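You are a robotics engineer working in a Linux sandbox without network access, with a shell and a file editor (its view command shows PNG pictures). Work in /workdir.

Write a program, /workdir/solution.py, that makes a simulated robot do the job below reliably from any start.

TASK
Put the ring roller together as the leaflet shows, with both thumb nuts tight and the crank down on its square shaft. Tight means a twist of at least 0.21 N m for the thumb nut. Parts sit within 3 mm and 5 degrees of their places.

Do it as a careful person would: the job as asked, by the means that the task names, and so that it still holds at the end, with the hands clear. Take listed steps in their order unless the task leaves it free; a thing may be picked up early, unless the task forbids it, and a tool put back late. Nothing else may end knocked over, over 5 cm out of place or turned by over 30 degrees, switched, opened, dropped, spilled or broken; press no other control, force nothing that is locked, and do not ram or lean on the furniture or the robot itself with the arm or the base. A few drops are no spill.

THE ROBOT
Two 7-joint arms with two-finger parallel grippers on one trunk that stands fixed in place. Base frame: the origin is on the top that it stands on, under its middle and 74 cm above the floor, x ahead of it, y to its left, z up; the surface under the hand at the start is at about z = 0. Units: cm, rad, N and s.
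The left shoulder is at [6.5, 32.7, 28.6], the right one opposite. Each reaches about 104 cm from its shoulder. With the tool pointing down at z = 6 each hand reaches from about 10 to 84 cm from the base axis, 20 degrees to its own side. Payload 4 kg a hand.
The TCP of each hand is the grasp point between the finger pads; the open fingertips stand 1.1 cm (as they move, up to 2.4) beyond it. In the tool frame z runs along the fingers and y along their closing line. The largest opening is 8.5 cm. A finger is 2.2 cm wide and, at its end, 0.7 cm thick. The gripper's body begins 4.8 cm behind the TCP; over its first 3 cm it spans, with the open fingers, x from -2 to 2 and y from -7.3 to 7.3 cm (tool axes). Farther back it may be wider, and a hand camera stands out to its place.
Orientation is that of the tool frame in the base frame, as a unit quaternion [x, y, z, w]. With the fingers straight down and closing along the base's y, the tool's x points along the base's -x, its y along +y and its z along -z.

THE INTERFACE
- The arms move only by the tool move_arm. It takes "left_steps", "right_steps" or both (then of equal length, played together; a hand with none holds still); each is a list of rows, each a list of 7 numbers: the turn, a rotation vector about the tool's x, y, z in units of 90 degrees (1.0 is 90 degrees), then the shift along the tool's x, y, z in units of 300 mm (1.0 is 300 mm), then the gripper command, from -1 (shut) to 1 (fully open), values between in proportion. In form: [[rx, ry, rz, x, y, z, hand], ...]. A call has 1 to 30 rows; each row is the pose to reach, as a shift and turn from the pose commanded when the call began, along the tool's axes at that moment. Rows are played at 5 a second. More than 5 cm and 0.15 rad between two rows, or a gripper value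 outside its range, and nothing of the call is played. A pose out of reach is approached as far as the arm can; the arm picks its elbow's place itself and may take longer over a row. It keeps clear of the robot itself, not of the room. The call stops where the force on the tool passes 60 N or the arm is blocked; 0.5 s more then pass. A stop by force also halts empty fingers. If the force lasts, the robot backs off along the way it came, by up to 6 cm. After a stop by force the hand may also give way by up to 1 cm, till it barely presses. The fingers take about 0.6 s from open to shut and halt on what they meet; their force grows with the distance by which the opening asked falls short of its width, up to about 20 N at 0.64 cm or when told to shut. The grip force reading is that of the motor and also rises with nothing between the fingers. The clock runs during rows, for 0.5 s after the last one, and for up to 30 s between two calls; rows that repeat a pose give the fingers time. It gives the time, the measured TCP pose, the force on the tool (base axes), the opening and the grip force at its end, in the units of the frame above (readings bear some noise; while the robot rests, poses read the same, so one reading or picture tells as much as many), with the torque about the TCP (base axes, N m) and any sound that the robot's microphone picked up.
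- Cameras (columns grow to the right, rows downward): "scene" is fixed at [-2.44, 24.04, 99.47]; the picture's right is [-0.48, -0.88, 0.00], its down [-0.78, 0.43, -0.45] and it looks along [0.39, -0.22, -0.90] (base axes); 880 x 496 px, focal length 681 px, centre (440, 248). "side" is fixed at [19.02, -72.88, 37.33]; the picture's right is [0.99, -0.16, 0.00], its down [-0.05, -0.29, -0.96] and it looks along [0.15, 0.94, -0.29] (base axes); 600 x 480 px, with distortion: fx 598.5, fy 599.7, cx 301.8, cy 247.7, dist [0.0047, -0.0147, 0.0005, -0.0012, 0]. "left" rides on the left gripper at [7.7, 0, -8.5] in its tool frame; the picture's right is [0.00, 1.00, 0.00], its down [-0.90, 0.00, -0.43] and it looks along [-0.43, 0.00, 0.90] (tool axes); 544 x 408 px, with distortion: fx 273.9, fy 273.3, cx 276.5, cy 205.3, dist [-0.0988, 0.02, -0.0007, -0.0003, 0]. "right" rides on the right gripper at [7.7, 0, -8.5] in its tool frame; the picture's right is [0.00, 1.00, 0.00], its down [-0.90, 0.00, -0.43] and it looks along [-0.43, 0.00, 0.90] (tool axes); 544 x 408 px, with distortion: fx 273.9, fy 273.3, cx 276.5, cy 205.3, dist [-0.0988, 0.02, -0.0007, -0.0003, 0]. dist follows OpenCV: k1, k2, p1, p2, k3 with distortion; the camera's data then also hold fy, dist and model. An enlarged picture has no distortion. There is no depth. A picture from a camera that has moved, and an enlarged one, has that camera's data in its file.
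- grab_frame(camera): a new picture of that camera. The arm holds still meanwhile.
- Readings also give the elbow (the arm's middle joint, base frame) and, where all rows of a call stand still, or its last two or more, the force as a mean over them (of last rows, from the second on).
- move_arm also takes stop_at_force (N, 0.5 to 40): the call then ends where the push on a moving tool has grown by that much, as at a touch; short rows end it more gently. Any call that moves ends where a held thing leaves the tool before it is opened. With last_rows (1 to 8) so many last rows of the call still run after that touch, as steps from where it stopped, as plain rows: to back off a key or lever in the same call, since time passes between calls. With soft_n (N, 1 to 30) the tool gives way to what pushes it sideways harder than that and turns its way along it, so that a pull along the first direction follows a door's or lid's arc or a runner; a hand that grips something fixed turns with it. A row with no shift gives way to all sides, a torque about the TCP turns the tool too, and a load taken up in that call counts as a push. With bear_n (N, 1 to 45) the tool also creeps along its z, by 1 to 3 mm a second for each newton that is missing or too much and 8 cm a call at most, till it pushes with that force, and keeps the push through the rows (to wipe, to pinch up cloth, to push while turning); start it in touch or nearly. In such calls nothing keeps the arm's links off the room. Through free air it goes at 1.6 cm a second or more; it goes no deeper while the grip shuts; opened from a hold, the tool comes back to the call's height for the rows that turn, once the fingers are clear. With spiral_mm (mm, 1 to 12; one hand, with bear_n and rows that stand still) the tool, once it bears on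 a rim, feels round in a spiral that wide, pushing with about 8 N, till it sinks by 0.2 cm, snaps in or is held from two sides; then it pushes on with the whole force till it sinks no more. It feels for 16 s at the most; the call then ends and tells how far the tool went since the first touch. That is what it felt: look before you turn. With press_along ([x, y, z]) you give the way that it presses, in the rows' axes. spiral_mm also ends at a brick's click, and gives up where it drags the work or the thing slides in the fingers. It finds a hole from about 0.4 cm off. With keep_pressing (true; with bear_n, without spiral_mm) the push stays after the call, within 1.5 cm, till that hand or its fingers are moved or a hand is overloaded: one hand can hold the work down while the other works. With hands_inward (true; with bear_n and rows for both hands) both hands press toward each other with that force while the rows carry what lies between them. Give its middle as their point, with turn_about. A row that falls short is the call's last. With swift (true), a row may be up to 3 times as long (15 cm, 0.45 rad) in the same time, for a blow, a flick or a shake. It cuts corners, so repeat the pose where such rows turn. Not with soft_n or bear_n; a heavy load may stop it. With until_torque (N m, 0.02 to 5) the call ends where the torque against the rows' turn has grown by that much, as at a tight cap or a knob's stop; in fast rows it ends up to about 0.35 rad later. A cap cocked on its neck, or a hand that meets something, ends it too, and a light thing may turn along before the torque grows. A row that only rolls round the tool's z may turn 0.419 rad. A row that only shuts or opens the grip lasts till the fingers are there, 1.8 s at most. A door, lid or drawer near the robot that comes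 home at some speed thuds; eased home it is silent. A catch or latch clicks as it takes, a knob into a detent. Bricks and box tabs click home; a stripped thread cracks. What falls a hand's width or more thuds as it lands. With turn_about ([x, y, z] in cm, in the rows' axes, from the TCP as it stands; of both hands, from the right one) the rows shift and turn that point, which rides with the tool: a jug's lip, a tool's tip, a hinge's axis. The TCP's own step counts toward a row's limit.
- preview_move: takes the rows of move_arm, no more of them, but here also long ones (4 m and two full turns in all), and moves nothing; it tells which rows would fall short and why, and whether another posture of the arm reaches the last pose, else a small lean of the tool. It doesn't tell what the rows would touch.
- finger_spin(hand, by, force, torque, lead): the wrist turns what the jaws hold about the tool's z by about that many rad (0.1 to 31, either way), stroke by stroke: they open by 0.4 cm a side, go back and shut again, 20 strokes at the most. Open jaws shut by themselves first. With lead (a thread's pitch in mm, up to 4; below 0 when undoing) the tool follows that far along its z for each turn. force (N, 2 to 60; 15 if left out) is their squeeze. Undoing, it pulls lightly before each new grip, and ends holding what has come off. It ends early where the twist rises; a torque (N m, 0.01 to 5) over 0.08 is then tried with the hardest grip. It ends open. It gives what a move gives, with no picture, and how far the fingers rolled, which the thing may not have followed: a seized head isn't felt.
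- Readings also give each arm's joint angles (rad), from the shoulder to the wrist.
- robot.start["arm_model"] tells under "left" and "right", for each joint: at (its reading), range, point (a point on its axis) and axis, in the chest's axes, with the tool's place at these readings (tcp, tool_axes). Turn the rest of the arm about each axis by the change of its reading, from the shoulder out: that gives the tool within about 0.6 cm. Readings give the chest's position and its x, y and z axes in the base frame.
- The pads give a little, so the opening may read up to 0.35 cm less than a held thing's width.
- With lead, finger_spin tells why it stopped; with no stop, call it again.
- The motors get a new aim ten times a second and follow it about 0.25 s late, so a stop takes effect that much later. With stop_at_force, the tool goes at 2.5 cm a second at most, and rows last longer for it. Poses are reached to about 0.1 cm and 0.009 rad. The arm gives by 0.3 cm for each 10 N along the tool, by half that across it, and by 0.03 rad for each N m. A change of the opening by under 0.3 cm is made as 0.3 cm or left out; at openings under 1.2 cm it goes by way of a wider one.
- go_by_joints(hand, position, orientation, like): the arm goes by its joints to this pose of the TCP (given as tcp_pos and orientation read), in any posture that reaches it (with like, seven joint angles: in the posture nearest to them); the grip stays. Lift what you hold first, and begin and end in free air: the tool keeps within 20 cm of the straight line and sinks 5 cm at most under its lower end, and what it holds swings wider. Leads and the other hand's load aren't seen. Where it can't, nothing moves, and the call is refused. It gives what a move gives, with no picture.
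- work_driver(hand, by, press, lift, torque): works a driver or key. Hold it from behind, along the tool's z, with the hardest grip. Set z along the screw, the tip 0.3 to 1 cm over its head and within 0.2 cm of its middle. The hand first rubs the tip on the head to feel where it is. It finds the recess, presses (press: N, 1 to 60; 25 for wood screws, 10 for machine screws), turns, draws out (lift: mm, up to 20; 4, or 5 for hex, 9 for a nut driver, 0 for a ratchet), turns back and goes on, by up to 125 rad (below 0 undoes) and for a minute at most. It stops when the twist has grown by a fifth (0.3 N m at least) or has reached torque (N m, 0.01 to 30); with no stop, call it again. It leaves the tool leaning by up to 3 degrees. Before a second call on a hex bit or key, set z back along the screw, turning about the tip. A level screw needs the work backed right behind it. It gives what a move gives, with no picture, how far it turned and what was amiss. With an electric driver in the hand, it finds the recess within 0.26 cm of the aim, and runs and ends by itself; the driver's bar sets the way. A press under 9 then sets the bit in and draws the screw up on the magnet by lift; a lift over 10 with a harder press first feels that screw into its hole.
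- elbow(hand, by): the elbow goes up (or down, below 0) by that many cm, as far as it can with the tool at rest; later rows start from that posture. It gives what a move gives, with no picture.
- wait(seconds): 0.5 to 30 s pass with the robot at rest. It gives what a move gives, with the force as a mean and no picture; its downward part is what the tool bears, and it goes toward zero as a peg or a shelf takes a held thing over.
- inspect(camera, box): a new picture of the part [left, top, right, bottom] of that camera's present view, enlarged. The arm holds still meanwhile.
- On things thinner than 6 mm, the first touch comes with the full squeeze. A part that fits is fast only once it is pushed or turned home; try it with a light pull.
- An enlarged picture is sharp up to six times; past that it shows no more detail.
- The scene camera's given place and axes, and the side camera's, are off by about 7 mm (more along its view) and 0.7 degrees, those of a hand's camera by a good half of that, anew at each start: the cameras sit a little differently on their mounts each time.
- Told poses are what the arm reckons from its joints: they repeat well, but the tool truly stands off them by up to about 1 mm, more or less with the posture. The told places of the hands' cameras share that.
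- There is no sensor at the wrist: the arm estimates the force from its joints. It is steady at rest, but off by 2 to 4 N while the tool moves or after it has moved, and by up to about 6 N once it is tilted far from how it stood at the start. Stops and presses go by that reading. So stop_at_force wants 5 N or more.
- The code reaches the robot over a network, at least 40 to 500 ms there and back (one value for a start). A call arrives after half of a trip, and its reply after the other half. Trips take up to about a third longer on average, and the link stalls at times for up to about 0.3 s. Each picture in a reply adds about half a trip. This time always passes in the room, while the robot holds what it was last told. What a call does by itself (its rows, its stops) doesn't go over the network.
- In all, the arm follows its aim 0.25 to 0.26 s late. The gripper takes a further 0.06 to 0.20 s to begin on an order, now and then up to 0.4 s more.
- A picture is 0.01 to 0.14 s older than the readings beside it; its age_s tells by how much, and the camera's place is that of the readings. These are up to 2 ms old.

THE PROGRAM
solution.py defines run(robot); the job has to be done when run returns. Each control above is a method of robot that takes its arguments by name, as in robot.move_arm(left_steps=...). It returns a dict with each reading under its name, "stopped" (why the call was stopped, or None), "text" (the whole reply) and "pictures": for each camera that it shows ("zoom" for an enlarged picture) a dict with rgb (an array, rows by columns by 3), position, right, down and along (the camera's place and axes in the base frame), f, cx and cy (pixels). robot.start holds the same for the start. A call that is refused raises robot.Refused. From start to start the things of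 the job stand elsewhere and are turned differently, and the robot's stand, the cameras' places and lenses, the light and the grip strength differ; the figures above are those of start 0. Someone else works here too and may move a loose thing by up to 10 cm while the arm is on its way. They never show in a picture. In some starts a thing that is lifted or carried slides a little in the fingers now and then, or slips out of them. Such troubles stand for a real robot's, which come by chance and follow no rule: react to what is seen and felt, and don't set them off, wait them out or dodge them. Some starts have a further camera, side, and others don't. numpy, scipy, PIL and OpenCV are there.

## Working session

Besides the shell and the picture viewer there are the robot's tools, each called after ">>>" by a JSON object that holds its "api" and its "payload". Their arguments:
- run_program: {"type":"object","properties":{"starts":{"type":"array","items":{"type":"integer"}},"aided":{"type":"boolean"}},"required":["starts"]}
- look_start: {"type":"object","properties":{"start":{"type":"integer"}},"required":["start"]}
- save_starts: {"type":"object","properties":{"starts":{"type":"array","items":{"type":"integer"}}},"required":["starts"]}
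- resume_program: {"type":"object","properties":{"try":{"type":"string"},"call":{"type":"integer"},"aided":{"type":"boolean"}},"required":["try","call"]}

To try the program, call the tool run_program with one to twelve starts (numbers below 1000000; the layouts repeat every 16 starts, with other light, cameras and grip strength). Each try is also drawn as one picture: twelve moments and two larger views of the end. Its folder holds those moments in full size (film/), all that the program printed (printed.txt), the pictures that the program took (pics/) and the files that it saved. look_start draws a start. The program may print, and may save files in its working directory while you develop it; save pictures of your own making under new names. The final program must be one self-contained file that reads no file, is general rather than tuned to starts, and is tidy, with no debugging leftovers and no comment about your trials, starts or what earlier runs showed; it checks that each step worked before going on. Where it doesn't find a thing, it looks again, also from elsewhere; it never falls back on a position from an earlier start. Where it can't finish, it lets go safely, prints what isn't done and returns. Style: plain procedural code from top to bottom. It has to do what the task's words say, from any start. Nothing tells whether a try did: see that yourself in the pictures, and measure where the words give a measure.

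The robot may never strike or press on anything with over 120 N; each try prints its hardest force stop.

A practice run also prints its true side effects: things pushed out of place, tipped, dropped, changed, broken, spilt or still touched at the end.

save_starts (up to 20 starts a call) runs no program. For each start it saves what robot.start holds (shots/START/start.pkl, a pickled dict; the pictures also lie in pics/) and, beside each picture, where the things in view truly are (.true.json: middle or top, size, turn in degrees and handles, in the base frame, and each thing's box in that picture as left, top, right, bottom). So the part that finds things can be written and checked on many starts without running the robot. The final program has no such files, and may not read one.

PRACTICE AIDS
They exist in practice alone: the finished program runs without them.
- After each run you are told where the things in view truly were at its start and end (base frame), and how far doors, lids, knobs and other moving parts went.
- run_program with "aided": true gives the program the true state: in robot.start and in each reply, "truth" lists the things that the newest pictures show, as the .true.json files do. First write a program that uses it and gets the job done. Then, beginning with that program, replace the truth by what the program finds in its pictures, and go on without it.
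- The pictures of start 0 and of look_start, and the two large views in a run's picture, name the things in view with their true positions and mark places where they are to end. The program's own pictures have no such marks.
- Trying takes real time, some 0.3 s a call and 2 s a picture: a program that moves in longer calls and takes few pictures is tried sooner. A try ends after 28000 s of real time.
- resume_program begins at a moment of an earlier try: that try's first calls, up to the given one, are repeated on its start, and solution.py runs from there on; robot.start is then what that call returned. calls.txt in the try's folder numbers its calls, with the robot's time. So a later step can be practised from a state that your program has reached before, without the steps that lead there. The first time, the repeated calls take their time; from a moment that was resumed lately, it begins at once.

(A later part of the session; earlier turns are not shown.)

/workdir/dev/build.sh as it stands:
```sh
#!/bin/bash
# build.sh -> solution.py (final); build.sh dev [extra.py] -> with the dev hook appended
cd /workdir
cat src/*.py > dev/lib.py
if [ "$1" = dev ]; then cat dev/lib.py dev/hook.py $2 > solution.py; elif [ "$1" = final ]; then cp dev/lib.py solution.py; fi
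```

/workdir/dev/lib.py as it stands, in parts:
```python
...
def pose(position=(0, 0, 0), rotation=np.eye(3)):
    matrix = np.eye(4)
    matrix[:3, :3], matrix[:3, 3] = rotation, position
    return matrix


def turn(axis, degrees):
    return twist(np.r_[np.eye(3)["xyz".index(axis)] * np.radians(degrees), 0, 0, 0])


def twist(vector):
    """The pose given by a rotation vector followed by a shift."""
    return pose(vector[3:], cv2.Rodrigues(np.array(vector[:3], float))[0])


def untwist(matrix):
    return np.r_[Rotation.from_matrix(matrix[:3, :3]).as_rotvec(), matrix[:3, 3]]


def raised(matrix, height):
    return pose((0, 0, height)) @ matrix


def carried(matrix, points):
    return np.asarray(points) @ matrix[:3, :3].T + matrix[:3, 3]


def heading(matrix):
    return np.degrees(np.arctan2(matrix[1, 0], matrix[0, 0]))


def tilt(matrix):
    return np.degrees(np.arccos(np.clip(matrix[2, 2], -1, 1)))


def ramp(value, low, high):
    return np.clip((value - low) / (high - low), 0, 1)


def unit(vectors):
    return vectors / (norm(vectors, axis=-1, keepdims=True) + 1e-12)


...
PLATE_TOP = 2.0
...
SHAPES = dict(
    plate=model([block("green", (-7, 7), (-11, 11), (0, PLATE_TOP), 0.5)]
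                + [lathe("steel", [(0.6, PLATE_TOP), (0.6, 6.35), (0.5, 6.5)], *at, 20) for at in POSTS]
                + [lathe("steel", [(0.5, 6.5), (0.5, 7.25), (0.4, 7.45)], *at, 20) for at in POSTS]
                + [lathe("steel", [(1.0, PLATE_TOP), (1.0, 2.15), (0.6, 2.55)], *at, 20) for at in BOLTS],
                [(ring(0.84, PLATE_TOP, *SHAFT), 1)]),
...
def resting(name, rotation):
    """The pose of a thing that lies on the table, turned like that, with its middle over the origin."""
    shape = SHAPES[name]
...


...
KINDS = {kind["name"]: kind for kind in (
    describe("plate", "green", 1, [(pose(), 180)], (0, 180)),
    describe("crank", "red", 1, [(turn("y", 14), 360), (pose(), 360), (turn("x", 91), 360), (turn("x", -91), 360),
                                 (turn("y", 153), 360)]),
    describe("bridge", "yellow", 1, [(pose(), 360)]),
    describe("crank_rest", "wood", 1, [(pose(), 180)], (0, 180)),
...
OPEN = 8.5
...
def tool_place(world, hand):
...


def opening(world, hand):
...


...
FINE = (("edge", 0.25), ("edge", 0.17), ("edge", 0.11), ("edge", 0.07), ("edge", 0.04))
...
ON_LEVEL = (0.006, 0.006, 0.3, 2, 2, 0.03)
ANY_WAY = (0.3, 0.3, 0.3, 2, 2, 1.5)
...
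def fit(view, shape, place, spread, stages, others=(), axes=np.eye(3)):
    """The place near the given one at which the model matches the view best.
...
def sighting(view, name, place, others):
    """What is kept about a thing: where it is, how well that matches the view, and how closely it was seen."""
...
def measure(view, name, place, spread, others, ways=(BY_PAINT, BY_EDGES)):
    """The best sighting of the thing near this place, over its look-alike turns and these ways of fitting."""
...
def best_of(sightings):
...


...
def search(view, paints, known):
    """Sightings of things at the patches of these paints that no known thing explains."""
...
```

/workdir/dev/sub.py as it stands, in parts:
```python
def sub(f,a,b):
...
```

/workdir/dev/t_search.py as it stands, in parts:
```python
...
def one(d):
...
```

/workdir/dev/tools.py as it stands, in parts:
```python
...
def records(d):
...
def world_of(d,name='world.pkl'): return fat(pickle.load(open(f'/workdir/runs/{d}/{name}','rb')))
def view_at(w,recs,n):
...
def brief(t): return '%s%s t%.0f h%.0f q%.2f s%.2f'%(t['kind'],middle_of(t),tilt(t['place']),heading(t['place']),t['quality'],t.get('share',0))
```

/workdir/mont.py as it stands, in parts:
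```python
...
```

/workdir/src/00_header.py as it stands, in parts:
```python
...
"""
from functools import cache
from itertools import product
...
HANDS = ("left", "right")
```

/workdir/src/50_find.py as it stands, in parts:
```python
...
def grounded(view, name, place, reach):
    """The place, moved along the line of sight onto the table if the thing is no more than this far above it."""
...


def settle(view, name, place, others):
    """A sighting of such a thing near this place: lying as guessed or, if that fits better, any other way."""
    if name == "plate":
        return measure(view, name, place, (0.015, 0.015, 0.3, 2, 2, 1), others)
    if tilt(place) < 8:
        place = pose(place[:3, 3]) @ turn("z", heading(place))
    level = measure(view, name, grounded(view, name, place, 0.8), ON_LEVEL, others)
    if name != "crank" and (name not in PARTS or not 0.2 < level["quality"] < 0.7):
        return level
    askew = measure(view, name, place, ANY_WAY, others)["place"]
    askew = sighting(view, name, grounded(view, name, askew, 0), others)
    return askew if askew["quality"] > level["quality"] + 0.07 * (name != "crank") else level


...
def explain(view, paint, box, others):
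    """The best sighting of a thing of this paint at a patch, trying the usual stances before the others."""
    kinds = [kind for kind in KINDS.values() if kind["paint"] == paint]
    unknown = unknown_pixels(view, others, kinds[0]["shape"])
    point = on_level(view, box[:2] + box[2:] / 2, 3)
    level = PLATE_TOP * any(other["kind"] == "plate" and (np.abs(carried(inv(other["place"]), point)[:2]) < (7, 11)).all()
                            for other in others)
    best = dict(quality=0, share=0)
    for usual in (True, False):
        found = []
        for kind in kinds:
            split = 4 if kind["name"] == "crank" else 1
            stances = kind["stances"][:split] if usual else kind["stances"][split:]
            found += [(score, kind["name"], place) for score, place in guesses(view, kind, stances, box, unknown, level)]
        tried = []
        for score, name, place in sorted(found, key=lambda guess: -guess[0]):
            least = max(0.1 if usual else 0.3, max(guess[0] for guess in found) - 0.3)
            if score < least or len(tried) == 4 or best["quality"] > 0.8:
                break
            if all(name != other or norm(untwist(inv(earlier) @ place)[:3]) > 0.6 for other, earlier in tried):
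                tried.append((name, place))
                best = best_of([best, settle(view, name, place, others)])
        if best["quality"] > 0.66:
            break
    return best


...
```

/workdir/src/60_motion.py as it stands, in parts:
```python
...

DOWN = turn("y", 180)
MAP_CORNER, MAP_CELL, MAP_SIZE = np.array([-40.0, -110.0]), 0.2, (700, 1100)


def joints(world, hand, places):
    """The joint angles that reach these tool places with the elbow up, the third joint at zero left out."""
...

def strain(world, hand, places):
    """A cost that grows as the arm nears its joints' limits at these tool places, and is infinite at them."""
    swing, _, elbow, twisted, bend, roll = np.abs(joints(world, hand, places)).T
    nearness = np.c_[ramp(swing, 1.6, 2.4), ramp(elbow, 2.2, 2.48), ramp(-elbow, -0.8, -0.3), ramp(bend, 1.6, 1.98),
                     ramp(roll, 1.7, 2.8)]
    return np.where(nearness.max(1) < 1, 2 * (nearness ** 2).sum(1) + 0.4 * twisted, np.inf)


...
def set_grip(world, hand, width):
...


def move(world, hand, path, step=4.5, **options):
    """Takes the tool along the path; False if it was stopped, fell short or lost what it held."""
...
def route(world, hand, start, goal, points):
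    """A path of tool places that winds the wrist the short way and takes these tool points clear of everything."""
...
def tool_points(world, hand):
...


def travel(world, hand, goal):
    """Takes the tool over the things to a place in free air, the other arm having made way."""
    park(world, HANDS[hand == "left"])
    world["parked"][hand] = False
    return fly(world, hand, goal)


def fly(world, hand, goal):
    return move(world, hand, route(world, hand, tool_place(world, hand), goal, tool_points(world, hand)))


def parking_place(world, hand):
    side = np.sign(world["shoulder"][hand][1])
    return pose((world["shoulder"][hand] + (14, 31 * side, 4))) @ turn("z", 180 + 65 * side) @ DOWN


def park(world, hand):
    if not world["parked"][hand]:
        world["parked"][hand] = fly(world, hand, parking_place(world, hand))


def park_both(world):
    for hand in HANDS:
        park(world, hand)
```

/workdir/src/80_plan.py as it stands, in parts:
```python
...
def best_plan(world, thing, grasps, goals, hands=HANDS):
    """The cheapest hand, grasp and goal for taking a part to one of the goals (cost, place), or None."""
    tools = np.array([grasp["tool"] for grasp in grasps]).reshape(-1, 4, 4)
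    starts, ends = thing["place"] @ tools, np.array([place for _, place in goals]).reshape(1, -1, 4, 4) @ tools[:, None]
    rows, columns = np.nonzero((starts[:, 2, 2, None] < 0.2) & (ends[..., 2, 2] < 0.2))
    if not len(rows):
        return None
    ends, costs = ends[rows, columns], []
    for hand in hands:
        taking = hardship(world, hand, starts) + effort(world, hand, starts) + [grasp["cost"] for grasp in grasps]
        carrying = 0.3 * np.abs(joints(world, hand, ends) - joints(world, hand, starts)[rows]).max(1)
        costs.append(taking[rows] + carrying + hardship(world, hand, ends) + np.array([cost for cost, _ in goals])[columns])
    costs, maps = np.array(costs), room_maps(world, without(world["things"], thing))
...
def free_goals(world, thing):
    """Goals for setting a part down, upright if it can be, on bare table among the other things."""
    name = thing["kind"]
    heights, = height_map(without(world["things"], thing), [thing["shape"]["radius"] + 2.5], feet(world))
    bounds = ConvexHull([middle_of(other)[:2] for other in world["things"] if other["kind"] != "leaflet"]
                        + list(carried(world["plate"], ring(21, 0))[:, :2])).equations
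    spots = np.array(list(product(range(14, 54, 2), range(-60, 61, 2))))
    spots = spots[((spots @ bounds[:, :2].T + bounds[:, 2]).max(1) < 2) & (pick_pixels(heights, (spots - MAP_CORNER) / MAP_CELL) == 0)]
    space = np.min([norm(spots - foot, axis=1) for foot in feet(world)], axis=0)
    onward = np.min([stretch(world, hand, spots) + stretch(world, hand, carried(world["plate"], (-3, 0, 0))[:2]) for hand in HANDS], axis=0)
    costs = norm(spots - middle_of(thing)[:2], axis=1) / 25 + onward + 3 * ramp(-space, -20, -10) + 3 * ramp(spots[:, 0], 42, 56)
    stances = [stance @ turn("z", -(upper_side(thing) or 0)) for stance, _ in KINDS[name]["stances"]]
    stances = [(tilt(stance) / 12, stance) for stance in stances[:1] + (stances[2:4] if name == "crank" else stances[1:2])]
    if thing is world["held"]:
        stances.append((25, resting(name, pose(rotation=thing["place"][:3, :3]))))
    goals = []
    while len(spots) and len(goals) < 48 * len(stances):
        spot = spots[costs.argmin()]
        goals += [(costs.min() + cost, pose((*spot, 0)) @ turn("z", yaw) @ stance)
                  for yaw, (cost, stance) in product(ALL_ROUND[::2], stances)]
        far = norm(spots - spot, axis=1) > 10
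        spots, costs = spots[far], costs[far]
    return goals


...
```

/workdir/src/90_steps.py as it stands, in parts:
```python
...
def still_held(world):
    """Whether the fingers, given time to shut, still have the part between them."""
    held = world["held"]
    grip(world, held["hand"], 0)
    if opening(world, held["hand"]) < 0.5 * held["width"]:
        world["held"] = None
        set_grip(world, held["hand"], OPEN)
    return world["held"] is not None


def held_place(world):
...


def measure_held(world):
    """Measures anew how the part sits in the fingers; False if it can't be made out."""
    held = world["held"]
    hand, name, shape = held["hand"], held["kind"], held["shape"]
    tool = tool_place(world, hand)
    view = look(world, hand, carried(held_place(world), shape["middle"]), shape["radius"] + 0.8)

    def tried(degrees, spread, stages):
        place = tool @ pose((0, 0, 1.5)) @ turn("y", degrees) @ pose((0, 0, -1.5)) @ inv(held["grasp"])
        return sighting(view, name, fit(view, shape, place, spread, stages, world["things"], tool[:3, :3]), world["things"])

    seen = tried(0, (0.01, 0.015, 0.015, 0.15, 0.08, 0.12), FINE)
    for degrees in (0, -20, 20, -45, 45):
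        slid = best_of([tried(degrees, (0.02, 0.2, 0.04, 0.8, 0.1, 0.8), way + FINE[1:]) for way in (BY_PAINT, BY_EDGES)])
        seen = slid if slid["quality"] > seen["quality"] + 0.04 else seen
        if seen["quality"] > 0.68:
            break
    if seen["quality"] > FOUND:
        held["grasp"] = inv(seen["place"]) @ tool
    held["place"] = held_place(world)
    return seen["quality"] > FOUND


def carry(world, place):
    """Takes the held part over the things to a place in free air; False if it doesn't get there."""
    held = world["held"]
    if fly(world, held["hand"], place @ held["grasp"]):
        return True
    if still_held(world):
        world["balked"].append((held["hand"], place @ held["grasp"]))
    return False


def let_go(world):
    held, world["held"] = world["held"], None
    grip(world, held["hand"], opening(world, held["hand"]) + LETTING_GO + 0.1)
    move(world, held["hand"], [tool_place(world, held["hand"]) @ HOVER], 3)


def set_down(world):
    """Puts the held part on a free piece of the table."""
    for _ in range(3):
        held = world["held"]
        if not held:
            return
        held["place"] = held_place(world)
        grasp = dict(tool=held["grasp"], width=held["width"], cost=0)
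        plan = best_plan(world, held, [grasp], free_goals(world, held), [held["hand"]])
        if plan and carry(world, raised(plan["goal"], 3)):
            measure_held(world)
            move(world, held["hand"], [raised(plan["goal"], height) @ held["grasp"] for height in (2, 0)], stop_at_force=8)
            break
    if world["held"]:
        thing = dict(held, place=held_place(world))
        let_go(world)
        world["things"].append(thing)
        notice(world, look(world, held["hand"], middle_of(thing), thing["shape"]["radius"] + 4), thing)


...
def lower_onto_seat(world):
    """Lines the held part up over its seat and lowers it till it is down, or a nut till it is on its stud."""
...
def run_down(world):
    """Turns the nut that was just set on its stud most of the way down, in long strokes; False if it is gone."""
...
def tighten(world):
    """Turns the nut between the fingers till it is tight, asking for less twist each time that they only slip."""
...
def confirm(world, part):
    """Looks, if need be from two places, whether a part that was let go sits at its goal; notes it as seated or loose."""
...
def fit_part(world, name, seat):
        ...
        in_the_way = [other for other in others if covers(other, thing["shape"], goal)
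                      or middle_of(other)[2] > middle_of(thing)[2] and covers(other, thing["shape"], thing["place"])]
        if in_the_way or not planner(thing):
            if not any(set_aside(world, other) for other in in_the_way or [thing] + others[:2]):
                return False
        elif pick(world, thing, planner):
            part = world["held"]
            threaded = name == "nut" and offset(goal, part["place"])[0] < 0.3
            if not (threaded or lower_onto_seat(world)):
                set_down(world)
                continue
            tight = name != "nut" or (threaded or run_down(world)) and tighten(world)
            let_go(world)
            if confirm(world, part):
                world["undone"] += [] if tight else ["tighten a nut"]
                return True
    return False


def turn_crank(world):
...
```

```bash
cd /workdir && cat dev/sub.py && python - <<'EOF'
import sys; sys.path.insert(0,'dev')
from sub import sub
sub('src/60_motion.py', '''def strain(world, hand, places):
    """A cost that grows as the arm nears its joints' limits at these tool places, and is infinite at them."""
    swing, _, elbow, twisted, bend, roll = np.abs(joints(world, hand, places)).T
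    nearness = np.c_[ramp(swing, 1.6, 2.4), ramp(elbow, 2.2, 2.48), ramp(-elbow, -0.8, -0.3), ramp(bend, 1.6, 1.98),
                     ramp(roll, 1.7, 2.8)]
    return np.where(nearness.max(1) < 1, 2 * (nearness ** 2).sum(1) + 0.4 * twisted, np.inf)
''', '''def plain_posture(world, hand, place):
    """What the seven joints read when the arm is at this place with its elbow up; the two arms are mirror images."""
    side = np.sign(world["shoulder"][hand][1])
    return np.insert(joints(world, hand, place)[0], 2, 0) * (-side, 1, 0, 1, side, 1, side)


def wound_up(world, hand):
    """By how many rad the arm has strayed from its plain posture."""
    return np.abs(world["reading"][hand + "_joint angles"] - plain_posture(world, hand, tool_place(world, hand))).max()


def strain(world, hand, places):
    """A cost that grows as the arm nears a straight wrist or its joints' limits, and is infinite at those."""
    angles = joints(world, hand, places)
    swing, _, elbow, twisted, bend, roll = np.abs(angles).T
    nearness = np.c_[ramp(swing, 1.6, 2.4), ramp(elbow, 2.2, 2.48), ramp(-elbow, -0.8, -0.3), ramp(bend, 1.6, 1.98),
                     ramp(roll, 1.7, 2.8)]
    costs = 2 * (nearness ** 2).sum(1) + 0.4 * twisted + 3 * ramp(-angles[:, 4], -0.5, 0)
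    return np.where(nearness.max(1) < 1, costs, np.inf)
''')
s=open('src/60_motion.py').read()
i=s.index('def travel(')
s=s[:i]+'''def fly(world, hand, goal):
    return move(world, hand, route(world, hand, tool_place(world, hand), goal, tool_points(world, hand)))


def lift(world, hand):
    """Takes the tool straight up till it is above all things."""
    tool = tool_place(world, hand)
    return tool[2, 3] > HIGH - 2 or move(world, hand, [raised(tool, HIGH - tool[2, 3])])


def park(world, hand):
    """Takes the arm out to its side and, if it has wound itself up, by its joints back into the plain posture."""
    if world["parked"][hand]:
        return
    side = np.sign(world["shoulder"][hand][1])
    place = pose((*world["shoulder"][hand][:2] + (14, 31 * side), HIGH)) @ turn("z", 180 + 65 * side) @ DOWN
    world["parked"][hand] = fly(world, hand, place)
    if wound_up(world, hand) > 1.3 and lift(world, hand):
        with suppress(world["robot"].Refused):
            world["reading"] = world["robot"].go_by_joints(
                hand=hand, position=place[:3, 3].tolist(), like=plain_posture(world, hand, place).tolist(),
                orientation=Rotation.from_matrix(place[:3, :3]).as_quat().tolist())
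            world["parked"][hand] = not world["reading"]["stopped"]


def park_both(world):
    for hand in HANDS:
        park(world, hand)


def travel(world, hand, goal):
    """Takes the tool over the things to a place in free air, the other arm having made way; False if it can't."""
    park(world, HANDS[hand == "left"])
    if wound_up(world, hand) > 2.2 and not world["held"]:
        park(world, hand)
    world["parked"][hand] = False
    arrived = fly(world, hand, goal)
    if not arrived and wound_up(world, hand) > 1.3 and opening(world, hand) > 0.3:
        park(world, hand)
        world["parked"][hand] = False
        arrived = fly(world, hand, goal)
    return arrived


'''
s=s.replace('DOWN = turn("y", 180)\n','DOWN = turn("y", 180)\nHIGH = 32.5\n')
open('src/60_motion.py','w').write(s)
sub('src/00_header.py','from functools import cache','from contextlib import suppress\nfrom functools import cache')
sub('src/70_survey.py','''        tool = tool_place(world, hand)
        move(world, hand, [raised(tool, max(33 - tool[2, 3], 0.1))])
        park(world, hand)''','''        lift(world, hand)
        park(world, hand)''')
sub('src/90_steps.py','if fly(world, held["hand"], place @ held["grasp"]):','if travel(world, held["hand"], place @ held["grasp"]):')
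sub('src/90_steps.py','''            move(world, held["hand"], [raised(plan["goal"], height) @ held["grasp"] for height in (2, 0)], stop_at_force=8)
            break
    if world["held"]:
        thing''','''            move(world, held["hand"], [raised(plan["goal"], 2) @ held["grasp"]], stop_at_force=8)
            break
    if world["held"]:
        height = carried(held_place(world), held["shape"]["corners"])[:, 2].min()
        move(world, held["hand"], [raised(tool_place(world, held["hand"]), -height)], stop_at_force=8)
        thing''')
sub('src/90_steps.py','''            if not (threaded or lower_onto_seat(world)):
                set_down(world)
                continue
            tight = name != "nut" or (threaded or run_down(world)) and tighten(world)
            let_go(world)
            if confirm(world, part):''','''            tight = name != "nut"
            if threaded or lower_onto_seat(world):
                tight = tight or (threaded or run_down(world)) and tighten(world)
                let_go(world)
            elif world["held"]:
                set_down(world)
                continue
            if confirm(world, part):''')
sub('src/90_steps.py','''        world["held"] = None
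        set_grip(world, held["hand"], OPEN)
    return''','''        let_go(world)
    return''')
sub('src/90_steps.py','by=8,','by=13,')
sub('src/80_plan.py','''    if thing is world["held"]:
        stances.append((25, resting(name, pose(rotation=thing["place"][:3, :3]))))
''','''    stances.append((25, resting(name, pose(rotation=thing["place"][:3, :3]))))
''')
sub('src/80_plan.py','(starts[:, 2, 2, None] < 0.2) & (ends[..., 2, 2] < 0.2)','(starts[:, 2, 2, None] < -0.3) & (ends[..., 2, 2] < -0.3)')
sub('src/50_find.py','''def settle(view, name, place, others):''','''def levelled(name, place):
    """The place, turned about the thing's middle into one of the ways that it can lie, if it is near to one."""
    up, middle = place[2, :3], SHAPES[name]["middle"]
    nearest = max((stance[2, :3] for stance, _ in KINDS[name]["stances"]), key=lambda its_up: its_up @ up)
    return place @ pose(middle) @ twist(np.r_[np.cross(nearest, up) * (nearest @ up > 0.985), 0, 0, 0]) @ pose(-middle)


def settle(view, name, place, others):''')
sub('src/50_find.py','''    if tilt(place) < 8:
        place = pose(place[:3, 3]) @ turn("z", heading(place))
    level = measure(view, name, grounded(view, name, place, 0.8), ON_LEVEL, others)
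''','''    level = measure(view, name, grounded(view, name, levelled(name, place), 3 if name == "crank" else 0.8), ON_LEVEL, others)
''')
sub('src/50_find.py','+ 0.07 * (name != "crank")','+ (0.02 if name == "crank" else 0.07)')
EOF
dev/build.sh lib; cat dev/t_search.py dev/t_logic.py
```

```text
def sub(f,a,b):
    f='/workdir/'+f; s=open(f).read(); assert s.count(a)==1,(f,a,s.count(a)); open(f,'w').write(s.replace(a,b))
"""search() from scratch in every recorded zoom picture, against the truth.  t_search.py run.. """
from tools import *
import lib,multiprocessing as mp
def one(d):
    R=records(d);w=world_of(d);out=[];hit=[];cpu=0;n_=0
    old=d<'010';RESTS=[t for t in truth_of(int(d.split('start')[1])) if 'rest' in t['name']]
    for c in w['mount_error']: w['mount_error'][c]=w['mount_error'][c]@pose((0,.09,-.18)) if old else w['mount_error'][c]
    fixed=[t for t in w['things'] if t['kind'] in('plate','leaflet')];last=None;seenbox=set()
    for i,(n,k,r) in enumerate(R):
        if n!='inspect' or i<23 or k['box'][2]-k['box'][0]>400: continue
        v,rgb=view_at(w,R,i);rd=w['reading']
        if k['camera']!='scene' and (rd[k['camera']+'_grasp_force']>5 or norm(np.array(rd[k['camera']+'_tcp_pos'][:2])-w['plate'][:2,3])<8 and rd[k['camera']+'_tcp_pos'][2]<20): continue
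        key=(k['camera'],tuple(np.round(v['place'][:3,3]/2)),tuple(np.round(np.array(k['box'])/8)))
        if key in seenbox: continue
        seenbox.add(key)
        tr=[t for t in r.get('truth',[]) if t['name'] in NAME and t['name']!='leaflet' and 'rest' not in t['name']]+RESTS
        t0=time.process_time();f=search(v,SMALL_PAINTS,fixed);cpu+=time.process_time()-t0;n_+=1
        tol=2.2 if d<'009' and k['camera']=='scene' else 1.0
        for x in f:
            near=[t for t in tr if NAME[t['name']]==x['kind'] and norm(middle_of(x)-t['centre'])<tol+(x['kind']=='crank')]
            if not near: out.append('%s #%d %s FALSE %s'%(d,i,k['camera'],brief(x)))
            else: hit.append((x['kind'],x['quality']))
        for t in tr:
            name=NAME[t['name']];c=np.array(t['centre'])
            if c[2]>3.5 and name!='drive' or norm(c[:2]-w['plate'][:2,3])<7: continue
            p=project(v,c+np.array(list(product((-1,1),repeat=3)))*np.array([max(t['size'][:2]),max(t['size'][:2]),t['size'][2]])*.4)
            if (pick_pixels(v['covered'],p,1)==0).all() and not any(x['kind']==name and norm(middle_of(x)-c)<tol+1 for x in f): out.append('%s #%d %s MISS %s %s'%(d,i,k['camera'],name,c))
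    return out,hit,cpu,n_
if __name__=='__main__':
    res=mp.Pool(2).map(one,sys.argv[1:] or ['009_start8','009_start2','008_start1','008_start12','008_start5','008_start14'],1)
    for r in res: print('\n'.join(r[0]))
    hit=sum((r[1] for r in res),[])
    for k in KINDS:
        q=[b for a,b in hit if a==k]
        if q: print(k,len(q),np.percentile(q,(0,10,50)))
    print('cpu per view %.2f'%(sum(r[2] for r in res)/sum(r[3] for r in res)))
from tools import *
W=pickle.load(open('/workdir/dev/worlds.pkl','rb'))
class Fake:
    def __init__(s,w): s.w=w;s.rows=0;s.bad=[]
    def move_arm(s,**kw):
        w=s.w;h='left' if 'left_steps' in kw else 'right';rows=np.array(kw[h+'_steps']);T=tool_place(w,h);prev=np.eye(4);P=[]
        assert len(rows)<=30
        for r in rows:
            D=twist(r[:6]*np.repeat([np.pi/2,30],3));e=untwist(inv(prev)@D);assert norm(e[:3])<.15 and norm(e[3:])<5,e;prev=D;P.append(T@D)
        J=joints(w,h,P);lim=np.array([2.9,2.1,2.52,3,2.03,3.0])
        if (np.abs(J)>lim).any() or J[:,2].min()<.05: s.bad.append('LIMIT%s'%np.round(J[(np.abs(J)/lim).max(1).argmax()],2))
        s.rows+=len(rows)+2.5;T=P[-1];wd=(rows[-1,6]+1)*4.25
        if wd<.01: wd=s.width
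        return dict(w['reading'],**{h+'_tcp_pos':T[:3,3],h+'_orientation':Rotation.from_matrix(T[:3,:3]).as_quat(),h+'_gripper_width':wd},stopped=None)
lib.survey=lambda *a:None;lib.look=lambda *a:None;lib.notice=lambda *a:None;lib.plate_shift=lambda *a:np.eye(4);lib.run_down=lib.tighten=lambda *a:True;lib.read_square=lambda *a:None
def mh(w):
    h=w['held'];h['place']=tool_place(w,h['hand'])@inv(h['grasp']);return True
lib.measure_held=mh
def cf(w,p): w['things'].append(dict(p,place=p['goal'],seated=True));return True
lib.confirm=cf
co=lib.close_on
def close(w,t,p):
    w['robot'].width=p['width'];aside=norm(p['goal'][:2,3]-w['plate'][:2,3])>7
    J=joints(w,p['hand'],[t['place']@p['grasp'],p['goal']@p['grasp']])
    out.append('%s%s/%s c%.1f t%.0f/%.0f o%.1f%s%s'%(t['kind'],'' if p['cost']<4.5 else np.round(middle_of(t)[:2]).astype(int),p['hand'][0],p['cost'],tilt(t['place']@p['grasp']@DOWN),tilt(p['goal']@p['grasp']@DOWN),p['opening']-p['width'],' w%.1f'%p['width'] if t['kind']=='crank' else '',
       ' ASIDE%s t%.0f'%(np.round(p['goal'][:2,3]).astype(int),tilt(p['goal'])) if aside else ' yaw%.0f'%heading(inv(w['plate'])@p['goal']) if t['kind'] in('crank','drive') else ''))
    return co(w,t,p)
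lib.close_on=close
for s in map(int,sys.argv[1:] or range(16)):
    w=fat(W[s]);w['robot']=Fake(w);w['undone']=[];out=[];t0=time.process_time()
    for name,seat in STEPS:
        if not lib.fit_part(w,name,seat): out.append('FAILED '+name);break
    else: out.append('turn %s'%lib.turn_crank(w))
    print(s,'cpu %.0f rows %.0f'%(time.process_time()-t0,w['robot'].rows),' | '.join(out),w['robot'].bad)
```

```bash
cd /workdir/dev && sed -i 's/^lib.survey=/lib.wound_up=lambda *a:0;lib.survey=/' t_logic.py && (python t_logic.py 0 1 2 3 4 5 6 7 > /tmp/a.txt 2>&1 & python t_logic.py 8 9 10 11 12 13 14 15 > /tmp/b.txt 2>&1; wait; cat /tmp/a.txt /tmp/b.txt)
```

```text
0 cpu 10 rows 702 bush/l c3.7 t15/15 o2.0 | bush/l c3.1 t0/0 o2.0 | roller/r c0.2 t0/0 o2.0 | roller/r c0.3 t0/0 o2.0 | drive[18 -2]/l c26.2 t0/0 o2.0 ASIDE[ 32 -12] t90 | drive[ 28 -14]/l c9.5 t30/60 o2.0 ASIDE[ 28 -14] t0 | drive/l c0.5 t0/0 o2.0 yaw0 | bridge/l c1.4 t0/0 o2.0 | nut/l c2.9 t0/0 o2.0 | nut/r c0.8 t0/0 o2.0 | crank[ 42 -18]/r c8.1 t30/30 o2.0 w2.3 yaw-90 | turn True []
1 cpu 4 rows 514 bush/r c2.9 t15/15 o2.0 | bush/r c1.6 t0/0 o2.0 | roller/r c0.1 t0/0 o2.0 | roller/r c0.9 t0/0 o2.0 | drive/l c0.5 t0/0 o2.0 yaw0 | bridge/l c0.3 t0/0 o2.0 | nut/l c0.3 t0/0 o2.0 | nut/l c1.3 t0/0 o2.0 | crank/l c4.3 t20/15 o2.0 w1.8 yaw-90 | turn True []
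2 cpu 5 rows 526 bush/r c4.2 t15/15 o2.0 | bush/r c3.2 t0/0 o2.0 | roller/r c2.1 t15/15 o2.0 | roller/l c0.7 t0/0 o2.0 | drive/l c2.0 t0/0 o2.0 yaw0 | bridge/l c0.2 t0/0 o2.0 | nut/l c0.2 t0/0 o2.0 | nut/l c1.0 t0/0 o2.0 | crank/r c2.2 t6/15 o2.0 w1.8 yaw-90 | turn True []
3 cpu 7 rows 719 bush/r c3.9 t15/15 o2.0 | bush/l c2.2 t0/0 o2.0 | roller/l c0.7 t0/0 o2.0 | roller/r c0.9 t0/0 o2.0 | drive/r c0.9 t0/0 o2.0 yaw-90 | bridge/l c1.0 t0/0 o2.0 | nut/l c1.6 t0/0 o2.0 | nut/r c1.1 t0/0 o2.0 | crank/l c2.7 t3/15 o2.0 w1.8 yaw-90 | turn True []
4 cpu 7 rows 525 bush/r c2.7 t0/0 o2.0 | bush/r c3.0 t0/0 o2.0 | roller/r c0.1 t0/0 o2.0 | roller/r c1.0 t0/0 o2.0 | drive/l c0.5 t0/0 o2.0 yaw180 | bridge/l c0.5 t0/0 o2.0 | nut/l c1.4 t0/0 o2.0 | nut/l c2.1 t0/0 o2.0 | crank/l c2.6 t3/15 o2.0 w1.8 yaw-90 | turn True []
5 cpu 8 rows 626 bush/r c2.2 t0/0 o2.0 | bush/r c2.1 t0/0 o2.0 | roller[11 45]/r c6.8 t30/30 o0.9 | roller/r c1.8 t0/0 o2.0 | drive/r c0.8 t0/0 o2.0 yaw180 | bridge/r c2.6 t0/0 o2.0 | nut[28 51]/l c5.4 t0/0 o2.0 | nut[27 42]/l c4.7 t15/15 o2.0 ASIDE[20  4] t0 | nut/r c1.2 t0/0 o2.0 | crank[35 23]/l c9.0 t29/30 o2.0 w2.3 yaw-90 | turn True []
6 cpu 9 rows 922 bush/r c0.8 t0/0 o2.0 | bush/r c0.8 t0/0 o2.0 | roller/r c2.4 t15/15 o2.0 | roller/r c0.3 t0/0 o2.0 | drive/l c0.7 t0/0 o2.0 yaw-90 | bridge/l c0.6 t0/0 o2.0 | nut[33 36]/l c4.5 t0/0 o2.0 | nut/r c3.1 t15/15 o2.0 ASIDE[38 28] t0 | nut/r c1.0 t0/0 o2.0 | crank[ 42 -11]/l c11.7 t1/1 o0.9 w0.8 ASIDE[ 22 -22] t91 | crank[ 20 -16]/r c16.9 t31/60 o1.4 w2.3 yaw90 | crank/l c2.7 t0/0 o2.0 w1.8 yaw0 | crank/r c2.4 t0/0 o2.0 w1.8 yaw-90 | turn True []
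7 cpu 6 rows 726 bush/l c2.2 t0/0 o2.0 | bush/l c3.9 t15/15 o2.0 | roller/l c0.9 t0/0 o2.0 | roller/l c1.3 t0/0 o2.0 | drive[ 28 -42]/r c9.2 t45/45 o2.0 yaw135 | bridge/l c0.7 t0/0 o2.0 | nut/r c0.8 t0/0 o2.0 | nut/r c0.9 t0/0 o2.0 | crank/l c1.2 t13/0 o2.0 w1.8 yaw-135 | crank/r c1.6 t0/0 o2.0 w1.8 yaw-90 | turn True []
8 cpu 5 rows 682 bush/r c1.1 t0/0 o2.0 | bush/l c3.8 t15/15 o2.0 | roller/r c0.1 t0/0 o2.0 | roller/l c0.5 t0/0 o2.0 | drive/r c0.6 t0/0 o2.0 yaw0 | bridge/l c0.2 t0/0 o2.0 | nut/l c1.5 t0/0 o2.0 | nut/r c2.7 t0/0 o1.4 | crank[39 -6]/r c8.6 t33/30 o2.0 w2.3 yaw-90 | turn True []
9 cpu 6 rows 602 bush/l c3.8 t15/15 o2.0 | bush/l c3.7 t15/15 o2.0 | roller/r c2.2 t15/15 o2.0 | roller/l c2.4 t15/15 o2.0 | drive/l c1.2 t0/0 o2.0 yaw0 | bridge/r c0.6 t0/0 o2.0 | nut/r c0.8 t0/0 o2.0 | nut[31 43]/l c4.6 t0/0 o2.0 | crank/l c2.2 t1/15 o2.0 w1.8 yaw-90 | turn True []
10 cpu 7 rows 606 bush/r c1.0 t0/0 o2.0 | bush/r c2.9 t0/0 o2.0 | roller/r c0.4 t0/0 o2.0 | roller/r c0.9 t0/0 o2.0 | drive/l c0.5 t0/0 o2.0 yaw180 | bridge/l c0.2 t0/0 o2.0 | nut/l c1.2 t0/0 o2.0 | nut/r c3.0 t15/15 o2.0 ASIDE[14 14] t0 | nut/r c0.9 t0/0 o2.0 | crank/r c2.1 t2/15 o2.0 w1.8 yaw-90 | turn True []
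11 cpu 6 rows 732 bush[12 26]/r c4.7 t15/15 o1.4 | bush/r c2.2 t0/0 o2.0 | roller[ 9 48]/r c5.4 t30/30 o1.4 | roller/l c2.3 t15/15 o2.0 | drive/r c0.6 t0/0 o2.0 yaw0 | bridge/r c1.1 t0/0 o2.0 | nut[24 63]/l c4.8 t0/0 o2.0 ASIDE[44 16] t0 | nut/r c2.2 t0/0 o2.0 | nut/r c0.1 t0/0 o2.0 | crank/l c3.9 t6/15 o1.4 w1.8 yaw-90 | turn True []
12 cpu 8 rows 662 bush/r c0.9 t0/0 o2.0 | bush/r c1.5 t0/0 o2.0 | roller/r c0.2 t0/0 o2.0 | roller/r c1.3 t0/0 o2.0 | drive/r c2.1 t15/15 o2.0 yaw0 | crank[ 17 -20]/l c6.8 t11/14 o2.0 w1.8 ASIDE[29 25] t14 | bridge/l c0.2 t0/0 o2.0 | nut/r c0.1 t0/0 o2.0 | nut/r c3.8 t15/15 o2.0 ASIDE[14 14] t0 | nut/r c0.2 t0/0 o2.0 | crank/r c1.4 t1/15 o2.0 w1.8 yaw-90 | turn True []
13 cpu 9 rows 787 bush/l c2.2 t0/0 o2.0 | bush/l c3.6 t15/15 o2.0 | roller/l c1.4 t0/0 o2.0 | roller/r c1.0 t0/0 o2.0 | drive/l c0.5 t0/0 o2.0 yaw-90 | bridge/l c0.4 t0/0 o2.0 | nut/r c1.9 t0/0 o2.0 | nut/r c1.1 t0/0 o2.0 | crank[ 42 -15]/r c13.2 t4/1 o0.9 w0.8 ASIDE[37 12] t91 | crank[38 18]/l c14.3 t46/45 o2.0 w2.3 yaw-0 | crank/r c2.7 t0/0 o2.0 w1.8 yaw-90 | turn True []
14 cpu 7 rows 718 bush[ 38 -53]/l c7.8 t45/45 o2.0 | bush/l c0.9 t0/0 o2.0 | roller/l c4.0 t30/30 o2.0 | roller/r c3.4 t15/15 o2.0 | drive/l c2.1 t15/15 o2.0 yaw180 | bridge/l c0.9 t0/0 o2.0 | nut[ 13 -56]/r c4.5 t15/15 o2.0 ASIDE[ 30 -24] t0 | nut/r c3.3 t15/15 o2.0 ASIDE[ 34 -20] t0 | nut/l c0.8 t0/0 o2.0 | nut/l c0.8 t0/0 o2.0 | crank[ 50 -26]/r c7.0 t27/15 o2.0 w1.8 yaw-90 | turn True []
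15 cpu 7 rows 748 bush/r c3.3 t0/0 o2.0 | bush/r c2.2 t0/0 o2.0 | roller/l c2.2 t15/15 o2.0 | roller/l c2.2 t0/0 o2.0 | drive[ 31 -30]/r c7.9 t45/45 o2.0 yaw150 | crank/r c3.2 t5/1 o2.0 w1.8 ASIDE[ 8 14] t14 | bridge/l c1.6 t0/0 o2.0 | nut[26 50]/l c6.3 t0/0 o2.0 | nut/l c0.9 t0/0 o2.0 | crank/r c1.5 t1/15 o2.0 w1.8 yaw-120 | crank/r c0.5 t0/0 o2.0 w1.8 yaw-90 | turn True []
```

```bash
cd /workdir/dev && time python t_search.py 009_start8 009_start2 008_start1 008_start12 008_start5 008_start14 012_start13 012_start12 2>&1 | tail -40
```

```text
009_start2 #38 left MISS roller_rest [ 27.5 -39.    1.1]
008_start1 #24 scene MISS crank_rest [ 35.7 -26.2   1.8]
008_start1 #47 left MISS roller [44.8 -0.6  1.5]
008_start1 #49 left MISS roller [44.8 -0.6  1.5]
008_start12 #25 scene MISS crank_rest [ 35.5 -22.5   1.8]


012_start13 #171 right FALSE roller[34.65 -4.1   3.51] t0 h0 q0.76 s0.66
012_start13 #194 scene FALSE crank[39.62 -5.73  5.25] t172 h-17 q0.67 s1.00
012_start13 #219 right FALSE crank[40.48 -1.73  6.82] t13 h161 q0.64 s0.59
012_start13 #222 right FALSE crank[39.21 -6.13  7.55] t156 h-16 q0.61 s0.55
012_start13 #228 left MISS crank_rest [ 40.5 -27.5   1.8]
012_start12 #24 scene FALSE crank[ 16.2  -19.54   4.94] t1 h-61 q0.64 s1.00
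012_start12 #24 scene MISS crank [ 16.6 -20.2   2.9]
crank 13 [0.56 0.61 0.68]
bridge 19 [0.54 0.65 0.76]
crank_rest 12 [0.62 0.65 0.72]
roller_rest 16 [0.64 0.65 0.75]
bush 58 [0.65 0.74 0.85]
nut 56 [0.65 0.71 0.79]
drive 17 [0.67 0.68 0.78]
roller 50 [0.6  0.66 0.75]
cpu per view 1.40
real	2m25.698s
user	4m37.553s
sys	0m0.608s
```

```bash
cd /workdir && python - <<'EOF'
import sys; sys.path.insert(0,'dev')
from sub import sub
sub('src/50_find.py','''    """The best sighting of a thing of this paint at a patch, trying the usual stances before the others."""''',
'''    """The best sighting of a thing of this paint at a patch: lying as usual, on top of the assembly, or tipped over."""''')
sub('src/50_find.py','''    level = PLATE_TOP * any(other["kind"] == "plate" and (np.abs(carried(inv(other["place"]), point)[:2]) < (7, 11)).all()
                            for other in others)
    best = dict(quality=0, share=0)
    for usual in (True, False):
''','''    off_plate = min(((np.abs(carried(inv(other["place"]), point)[:2]) - (7, 11)).max()
                     for other in others if other["kind"] == "plate"), default=np.inf)
    ground = PLATE_TOP if off_plate < 0 else 0
    best = dict(quality=0, share=0)
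    for usual, level in [(True, ground)] + [(True, 6.0)] * int(off_plate < 4) + [(False, ground)]:
''')
EOF
dev/build.sh lib; cd dev; time python t_search.py 009_start8 012_start13 008_start5 012_start12 2>&1 | tail -40
```

```text
012_start13 #171 right FALSE roller[34.65 -4.1   3.51] t0 h0 q0.76 s0.66
012_start13 #219 right FALSE roller[34.74 -3.81  3.5 ] t0 h-2 q0.59 s0.75
012_start13 #228 left MISS crank_rest [ 40.5 -27.5   1.8]

012_start12 #24 scene FALSE crank[ 16.2  -19.54   4.94] t1 h-61 q0.64 s1.00
012_start12 #24 scene MISS crank [ 16.6 -20.2   2.9]
crank 12 [0.61 0.66 0.76]
bridge 9 [0.67 0.68 0.81]
crank_rest 8 [0.62 0.64 0.7 ]
roller_rest 7 [0.64 0.7  0.76]
bush 31 [0.75 0.79 0.85]
nut 34 [0.65 0.68 0.81]
drive 9 [0.7  0.74 0.78]
roller 29 [0.62 0.66 0.75]
cpu per view 1.46
real	2m1.300s
user	2m51.723s
sys	0m0.538s
```

```bash
cd /workdir/dev && cat > t_crank.py <<'EOF'
"""hover looks at the loose crank: settle from perturbed starts, against the truth"""
from tools import *
import re,multiprocessing as mp
def one(d):
    R=records(d);w=world_of(d);out=[];L=open(f'/workdir/runs/{d}/log.txt').read().split('\n');n=None;seen=set()
    for l in L:
        m=re.search(r'#(\d+) inspect',l)
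        if m: n=int(m[1])
        if '<settle> notice crank' in l and R[n][1]['camera']!='scene' and n not in seen:
            seen.add(n)
            v,rgb=view_at(w,R,n);tr=[t for t in R[n][2].get('truth',[]) if t['name']=='crank']
            if not tr: continue
            t=tr[0];c=np.array(t['centre'])
            if norm(v['place'][:3,3]-c)>26 or c[2]>8: continue
            others=[x for x in w['things'] if x['kind'] in('plate','leaflet','crank_rest','roller_rest')]
            rot=turn('z',t['yaw'])@(turn('y',t['tilt']) if t['tilt']<45 else turn('x',90))
            cands=[pose(c)@r@pose(-SHAPES['crank']['middle']) for r in ([rot] if t['tilt']<45 else [rot,rot@turn('x',180)])]
            true=best_of([sighting(v,'crank',fit(v,SHAPES['crank'],p,ANY_WAY,FINE,others),others) for p in cands]);P=true['place']
            sight=unit(c-np.array([-2.4,24,99.5]));res=[]
            for k,dt in product((-2,-1,0,1),(-13,0,13)):
                mid=SHAPES['crank']['middle'];p=pose(sight*k)@P@pose(mid)@turn('y' if t['tilt']<45 else 'z',dt)@pose(-mid)
                s=settle(v,'crank',p,others);g=(4.5,0,2.8)
                res.append('%.1f/%.0f/%.2f'%(norm(carried(s['place'],g)-carried(P,g)),57*norm(untwist(inv(P)@s['place'])[:3]),s['quality']))
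            out.append('%s #%d truth %s t%d fit %s\n   '%(d,n,c,t['tilt'],brief(true))+' '.join(res))
    return out
if __name__=='__main__':
    for r in mp.Pool(2).map(one,sys.argv[1:],1): print('\n'.join(r))
EOF
time python t_crank.py 011_start2 011_start8 012_start5 012_start12 012_start13
```

```text
012_start5 #173 truth [35.9 22.9  3.8] t2 fit crank[35.99 22.67  3.67] t2 h147 q0.73 s0.98
   1.1/12/0.28 0.1/0/0.68 0.2/0/0.68 0.1/0/0.68 0.2/0/0.68 0.1/0/0.68 0.2/0/0.68 0.1/0/0.68 0.1/0/0.68 0.2/0/0.68 0.2/0/0.68 0.1/0/0.68
012_start12 #107 truth [ 16.6 -20.2   2.9] t14 fit crank[ 16.46 -20.08   2.67] t16 h-61 q0.79 s1.00
   0.4/0/0.61 0.2/2/0.76 0.4/0/0.59 0.4/0/0.59 0.2/2/0.77 0.4/0/0.58 0.4/0/0.59 0.2/2/0.76 1.7/13/0.35 0.4/0/0.59 0.2/2/0.76 1.0/5/0.35
012_start12 #109 truth [ 16.6 -20.2   2.9] t14 fit crank[ 16.41 -20.02   2.74] t15 h-61 q0.79 s1.00
   1.6/15/0.21 0.3/0/0.60 0.7/4/0.49 0.2/1/0.58 0.2/1/0.73 0.3/0/0.60 0.3/0/0.60 0.2/1/0.75 0.3/0/0.60 0.3/0/0.60 0.2/1/0.75 0.3/0/0.60
012_start12 #117 truth [24.2 22.   2.9] t14 fit crank[23.97 22.01  2.82] t15 h-30 q0.78 s1.00
   0.6/6/0.37 0.2/0/0.66 1.6/13/0.45 0.2/0/0.64 0.1/1/0.75 0.2/0/0.65 0.2/0/0.66 0.1/1/0.75 0.2/0/0.64 0.2/0/0.64 0.1/1/0.75 0.2/0/0.64
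012_start12 #183 truth [24.2 22.   2.9] t14 fit crank[24.17 21.87  2.89] t14 h-30 q0.87 s1.00
   0.1/0/0.84 0.0/0/0.85 0.1/0/0.84 0.1/0/0.84 0.0/0/0.85 0.1/0/0.84 0.1/0/0.84 0.0/0/0.85 0.1/0/0.84 0.1/0/0.84 0.0/0/0.85 0.1/0/0.84
012_start13 #175 truth [ 41.5 -14.7   1.3] t90 fit crank[ 41.62 -14.94   1.3 ] t89 h64 q0.87 s0.95
   0.1/4/0.73 0.6/8/0.77 1.0/13/0.73 0.1/4/0.73 0.0/0/0.87 1.0/13/0.73 0.0/0/0.87 0.0/0/0.87 0.6/8/0.77 0.0/0/0.87 0.0/0/0.87 0.6/8/0.77
real	0m5.569s
user	0m9.254s
sys	0m0.248s
```

```bash
cd /workdir && python - <<'EOF'
import sys; sys.path.insert(0,'dev')
from sub import sub
sub('src/50_find.py','(nearest @ up > 0.985)','(nearest @ up > 0.94)')
sub('src/50_find.py','''    askew = measure(view, name, place, ANY_WAY, others)["place"]
    askew = sighting(view, name, grounded(view, name, askew, 0), others)
''','''    starts = [place, level["place"], levelled(name, place)] if name == "crank" else [place]
    askew = best_of([sighting(view, name, grounded(view, name, measure(view, name, start, ANY_WAY, others)["place"], 0), others)
                     for start in starts])
''')
EOF
dev/build.sh lib; cd dev; time python t_crank.py 012_start5 012_start12 012_start13;  python t_search.py 009_start8 012_start13 008_start5 012_start12 008_start1 009_start2 2>&1 | tail -40
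```

```text
012_start5 #173 truth [35.9 22.9  3.8] t2 fit crank[35.99 22.67  3.67] t2 h147 q0.73 s0.98
   0.3/3/0.62 0.1/0/0.68 0.2/0/0.68 0.1/0/0.68 0.1/0/0.68 0.2/0/0.68 0.2/0/0.68 0.1/0/0.68 0.2/1/0.68 0.2/0/0.68 0.2/0/0.68 0.1/0/0.68
012_start12 #107 truth [ 16.6 -20.2   2.9] t14 fit crank[ 16.46 -20.08   2.67] t16 h-61 q0.79 s1.00
   0.4/0/0.61 0.2/2/0.76 0.2/2/0.76 0.4/0/0.59 0.2/2/0.77 0.2/2/0.77 0.4/0/0.59 0.2/2/0.76 0.2/2/0.77 0.4/0/0.59 0.2/2/0.76 0.2/2/0.77
012_start12 #109 truth [ 16.6 -20.2   2.9] t14 fit crank[ 16.41 -20.02   2.74] t15 h-61 q0.79 s1.00
   1.6/15/0.21 0.3/0/0.60 0.3/0/0.60 0.3/0/0.60 0.2/1/0.73 0.2/1/0.74 0.3/0/0.60 0.2/1/0.75 0.2/1/0.75 0.3/0/0.61 0.2/1/0.75 0.2/1/0.75
012_start12 #117 truth [24.2 22.   2.9] t14 fit crank[23.97 22.01  2.82] t15 h-30 q0.78 s1.00
   0.6/6/0.37 0.2/0/0.68 0.2/0/0.68 0.2/0/0.64 0.1/1/0.75 0.1/1/0.75 0.2/0/0.66 0.1/1/0.75 0.1/1/0.76 0.2/0/0.66 0.1/1/0.75 0.1/1/0.76
012_start12 #183 truth [24.2 22.   2.9] t14 fit crank[24.17 21.87  2.89] t14 h-30 q0.87 s1.00
   0.1/0/0.84 0.0/0/0.85 0.0/0/0.86 0.1/0/0.84 0.0/0/0.85 0.0/0/0.86 0.1/0/0.84 0.0/0/0.85 0.0/0/0.86 0.1/0/0.84 0.0/0/0.85 0.0/0/0.86
012_start13 #175 truth [ 41.5 -14.7   1.3] t90 fit crank[ 41.62 -14.94   1.3 ] t89 h64 q0.87 s0.95
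   0.0/0/0.87 0.6/8/0.77 0.0/0/0.87 0.0/0/0.87 0.0/0/0.87 0.0/0/0.87 0.0/0/0.87 0.0/0/0.87 0.0/0/0.87 0.0/0/0.87 0.0/0/0.87 0.0/0/0.87

012_start13 #171 right FALSE roller[34.65 -4.1   3.51] t0 h0 q0.76 s0.66
012_start13 #199 right FALSE crank[48.58 24.97  3.37] t16 h89 q0.50 s1.00
012_start13 #219 right FALSE roller[34.74 -3.81  3.5 ] t0 h-2 q0.59 s0.75
012_start13 #228 left MISS crank_rest [ 40.5 -27.5   1.8]

012_start12 #24 scene FALSE crank[ 16.2  -19.54   4.94] t1 h-61 q0.64 s1.00
012_start12 #24 scene MISS crank [ 16.6 -20.2   2.9]
008_start1 #24 scene MISS crank_rest [ 35.7 -26.2   1.8]
008_start1 #47 left MISS roller [44.8 -0.6  1.5]
008_start1 #49 left MISS roller [44.8 -0.6  1.5]
009_start2 #38 left MISS roller_rest [ 27.5 -39.    1.1]
crank 15 [0.56 0.67 0.76]
bridge 19 [0.65 0.65 0.76]
crank_rest 11 [0.62 0.65 0.72]
roller_rest 14 [0.64 0.67 0.75]
bush 52 [0.65 0.74 0.85]
nut 53 [0.65 0.71 0.79]
drive 16 [0.67 0.68 0.77]
roller 45 [0.6  0.66 0.75]
cpu per view 1.58
real	0m9.256s
user	0m16.518s
sys	0m0.131s
```

```bash
cd /workdir && dev/build.sh dev && cat dev/cfg.json
```

```text
{"quick":1}
```

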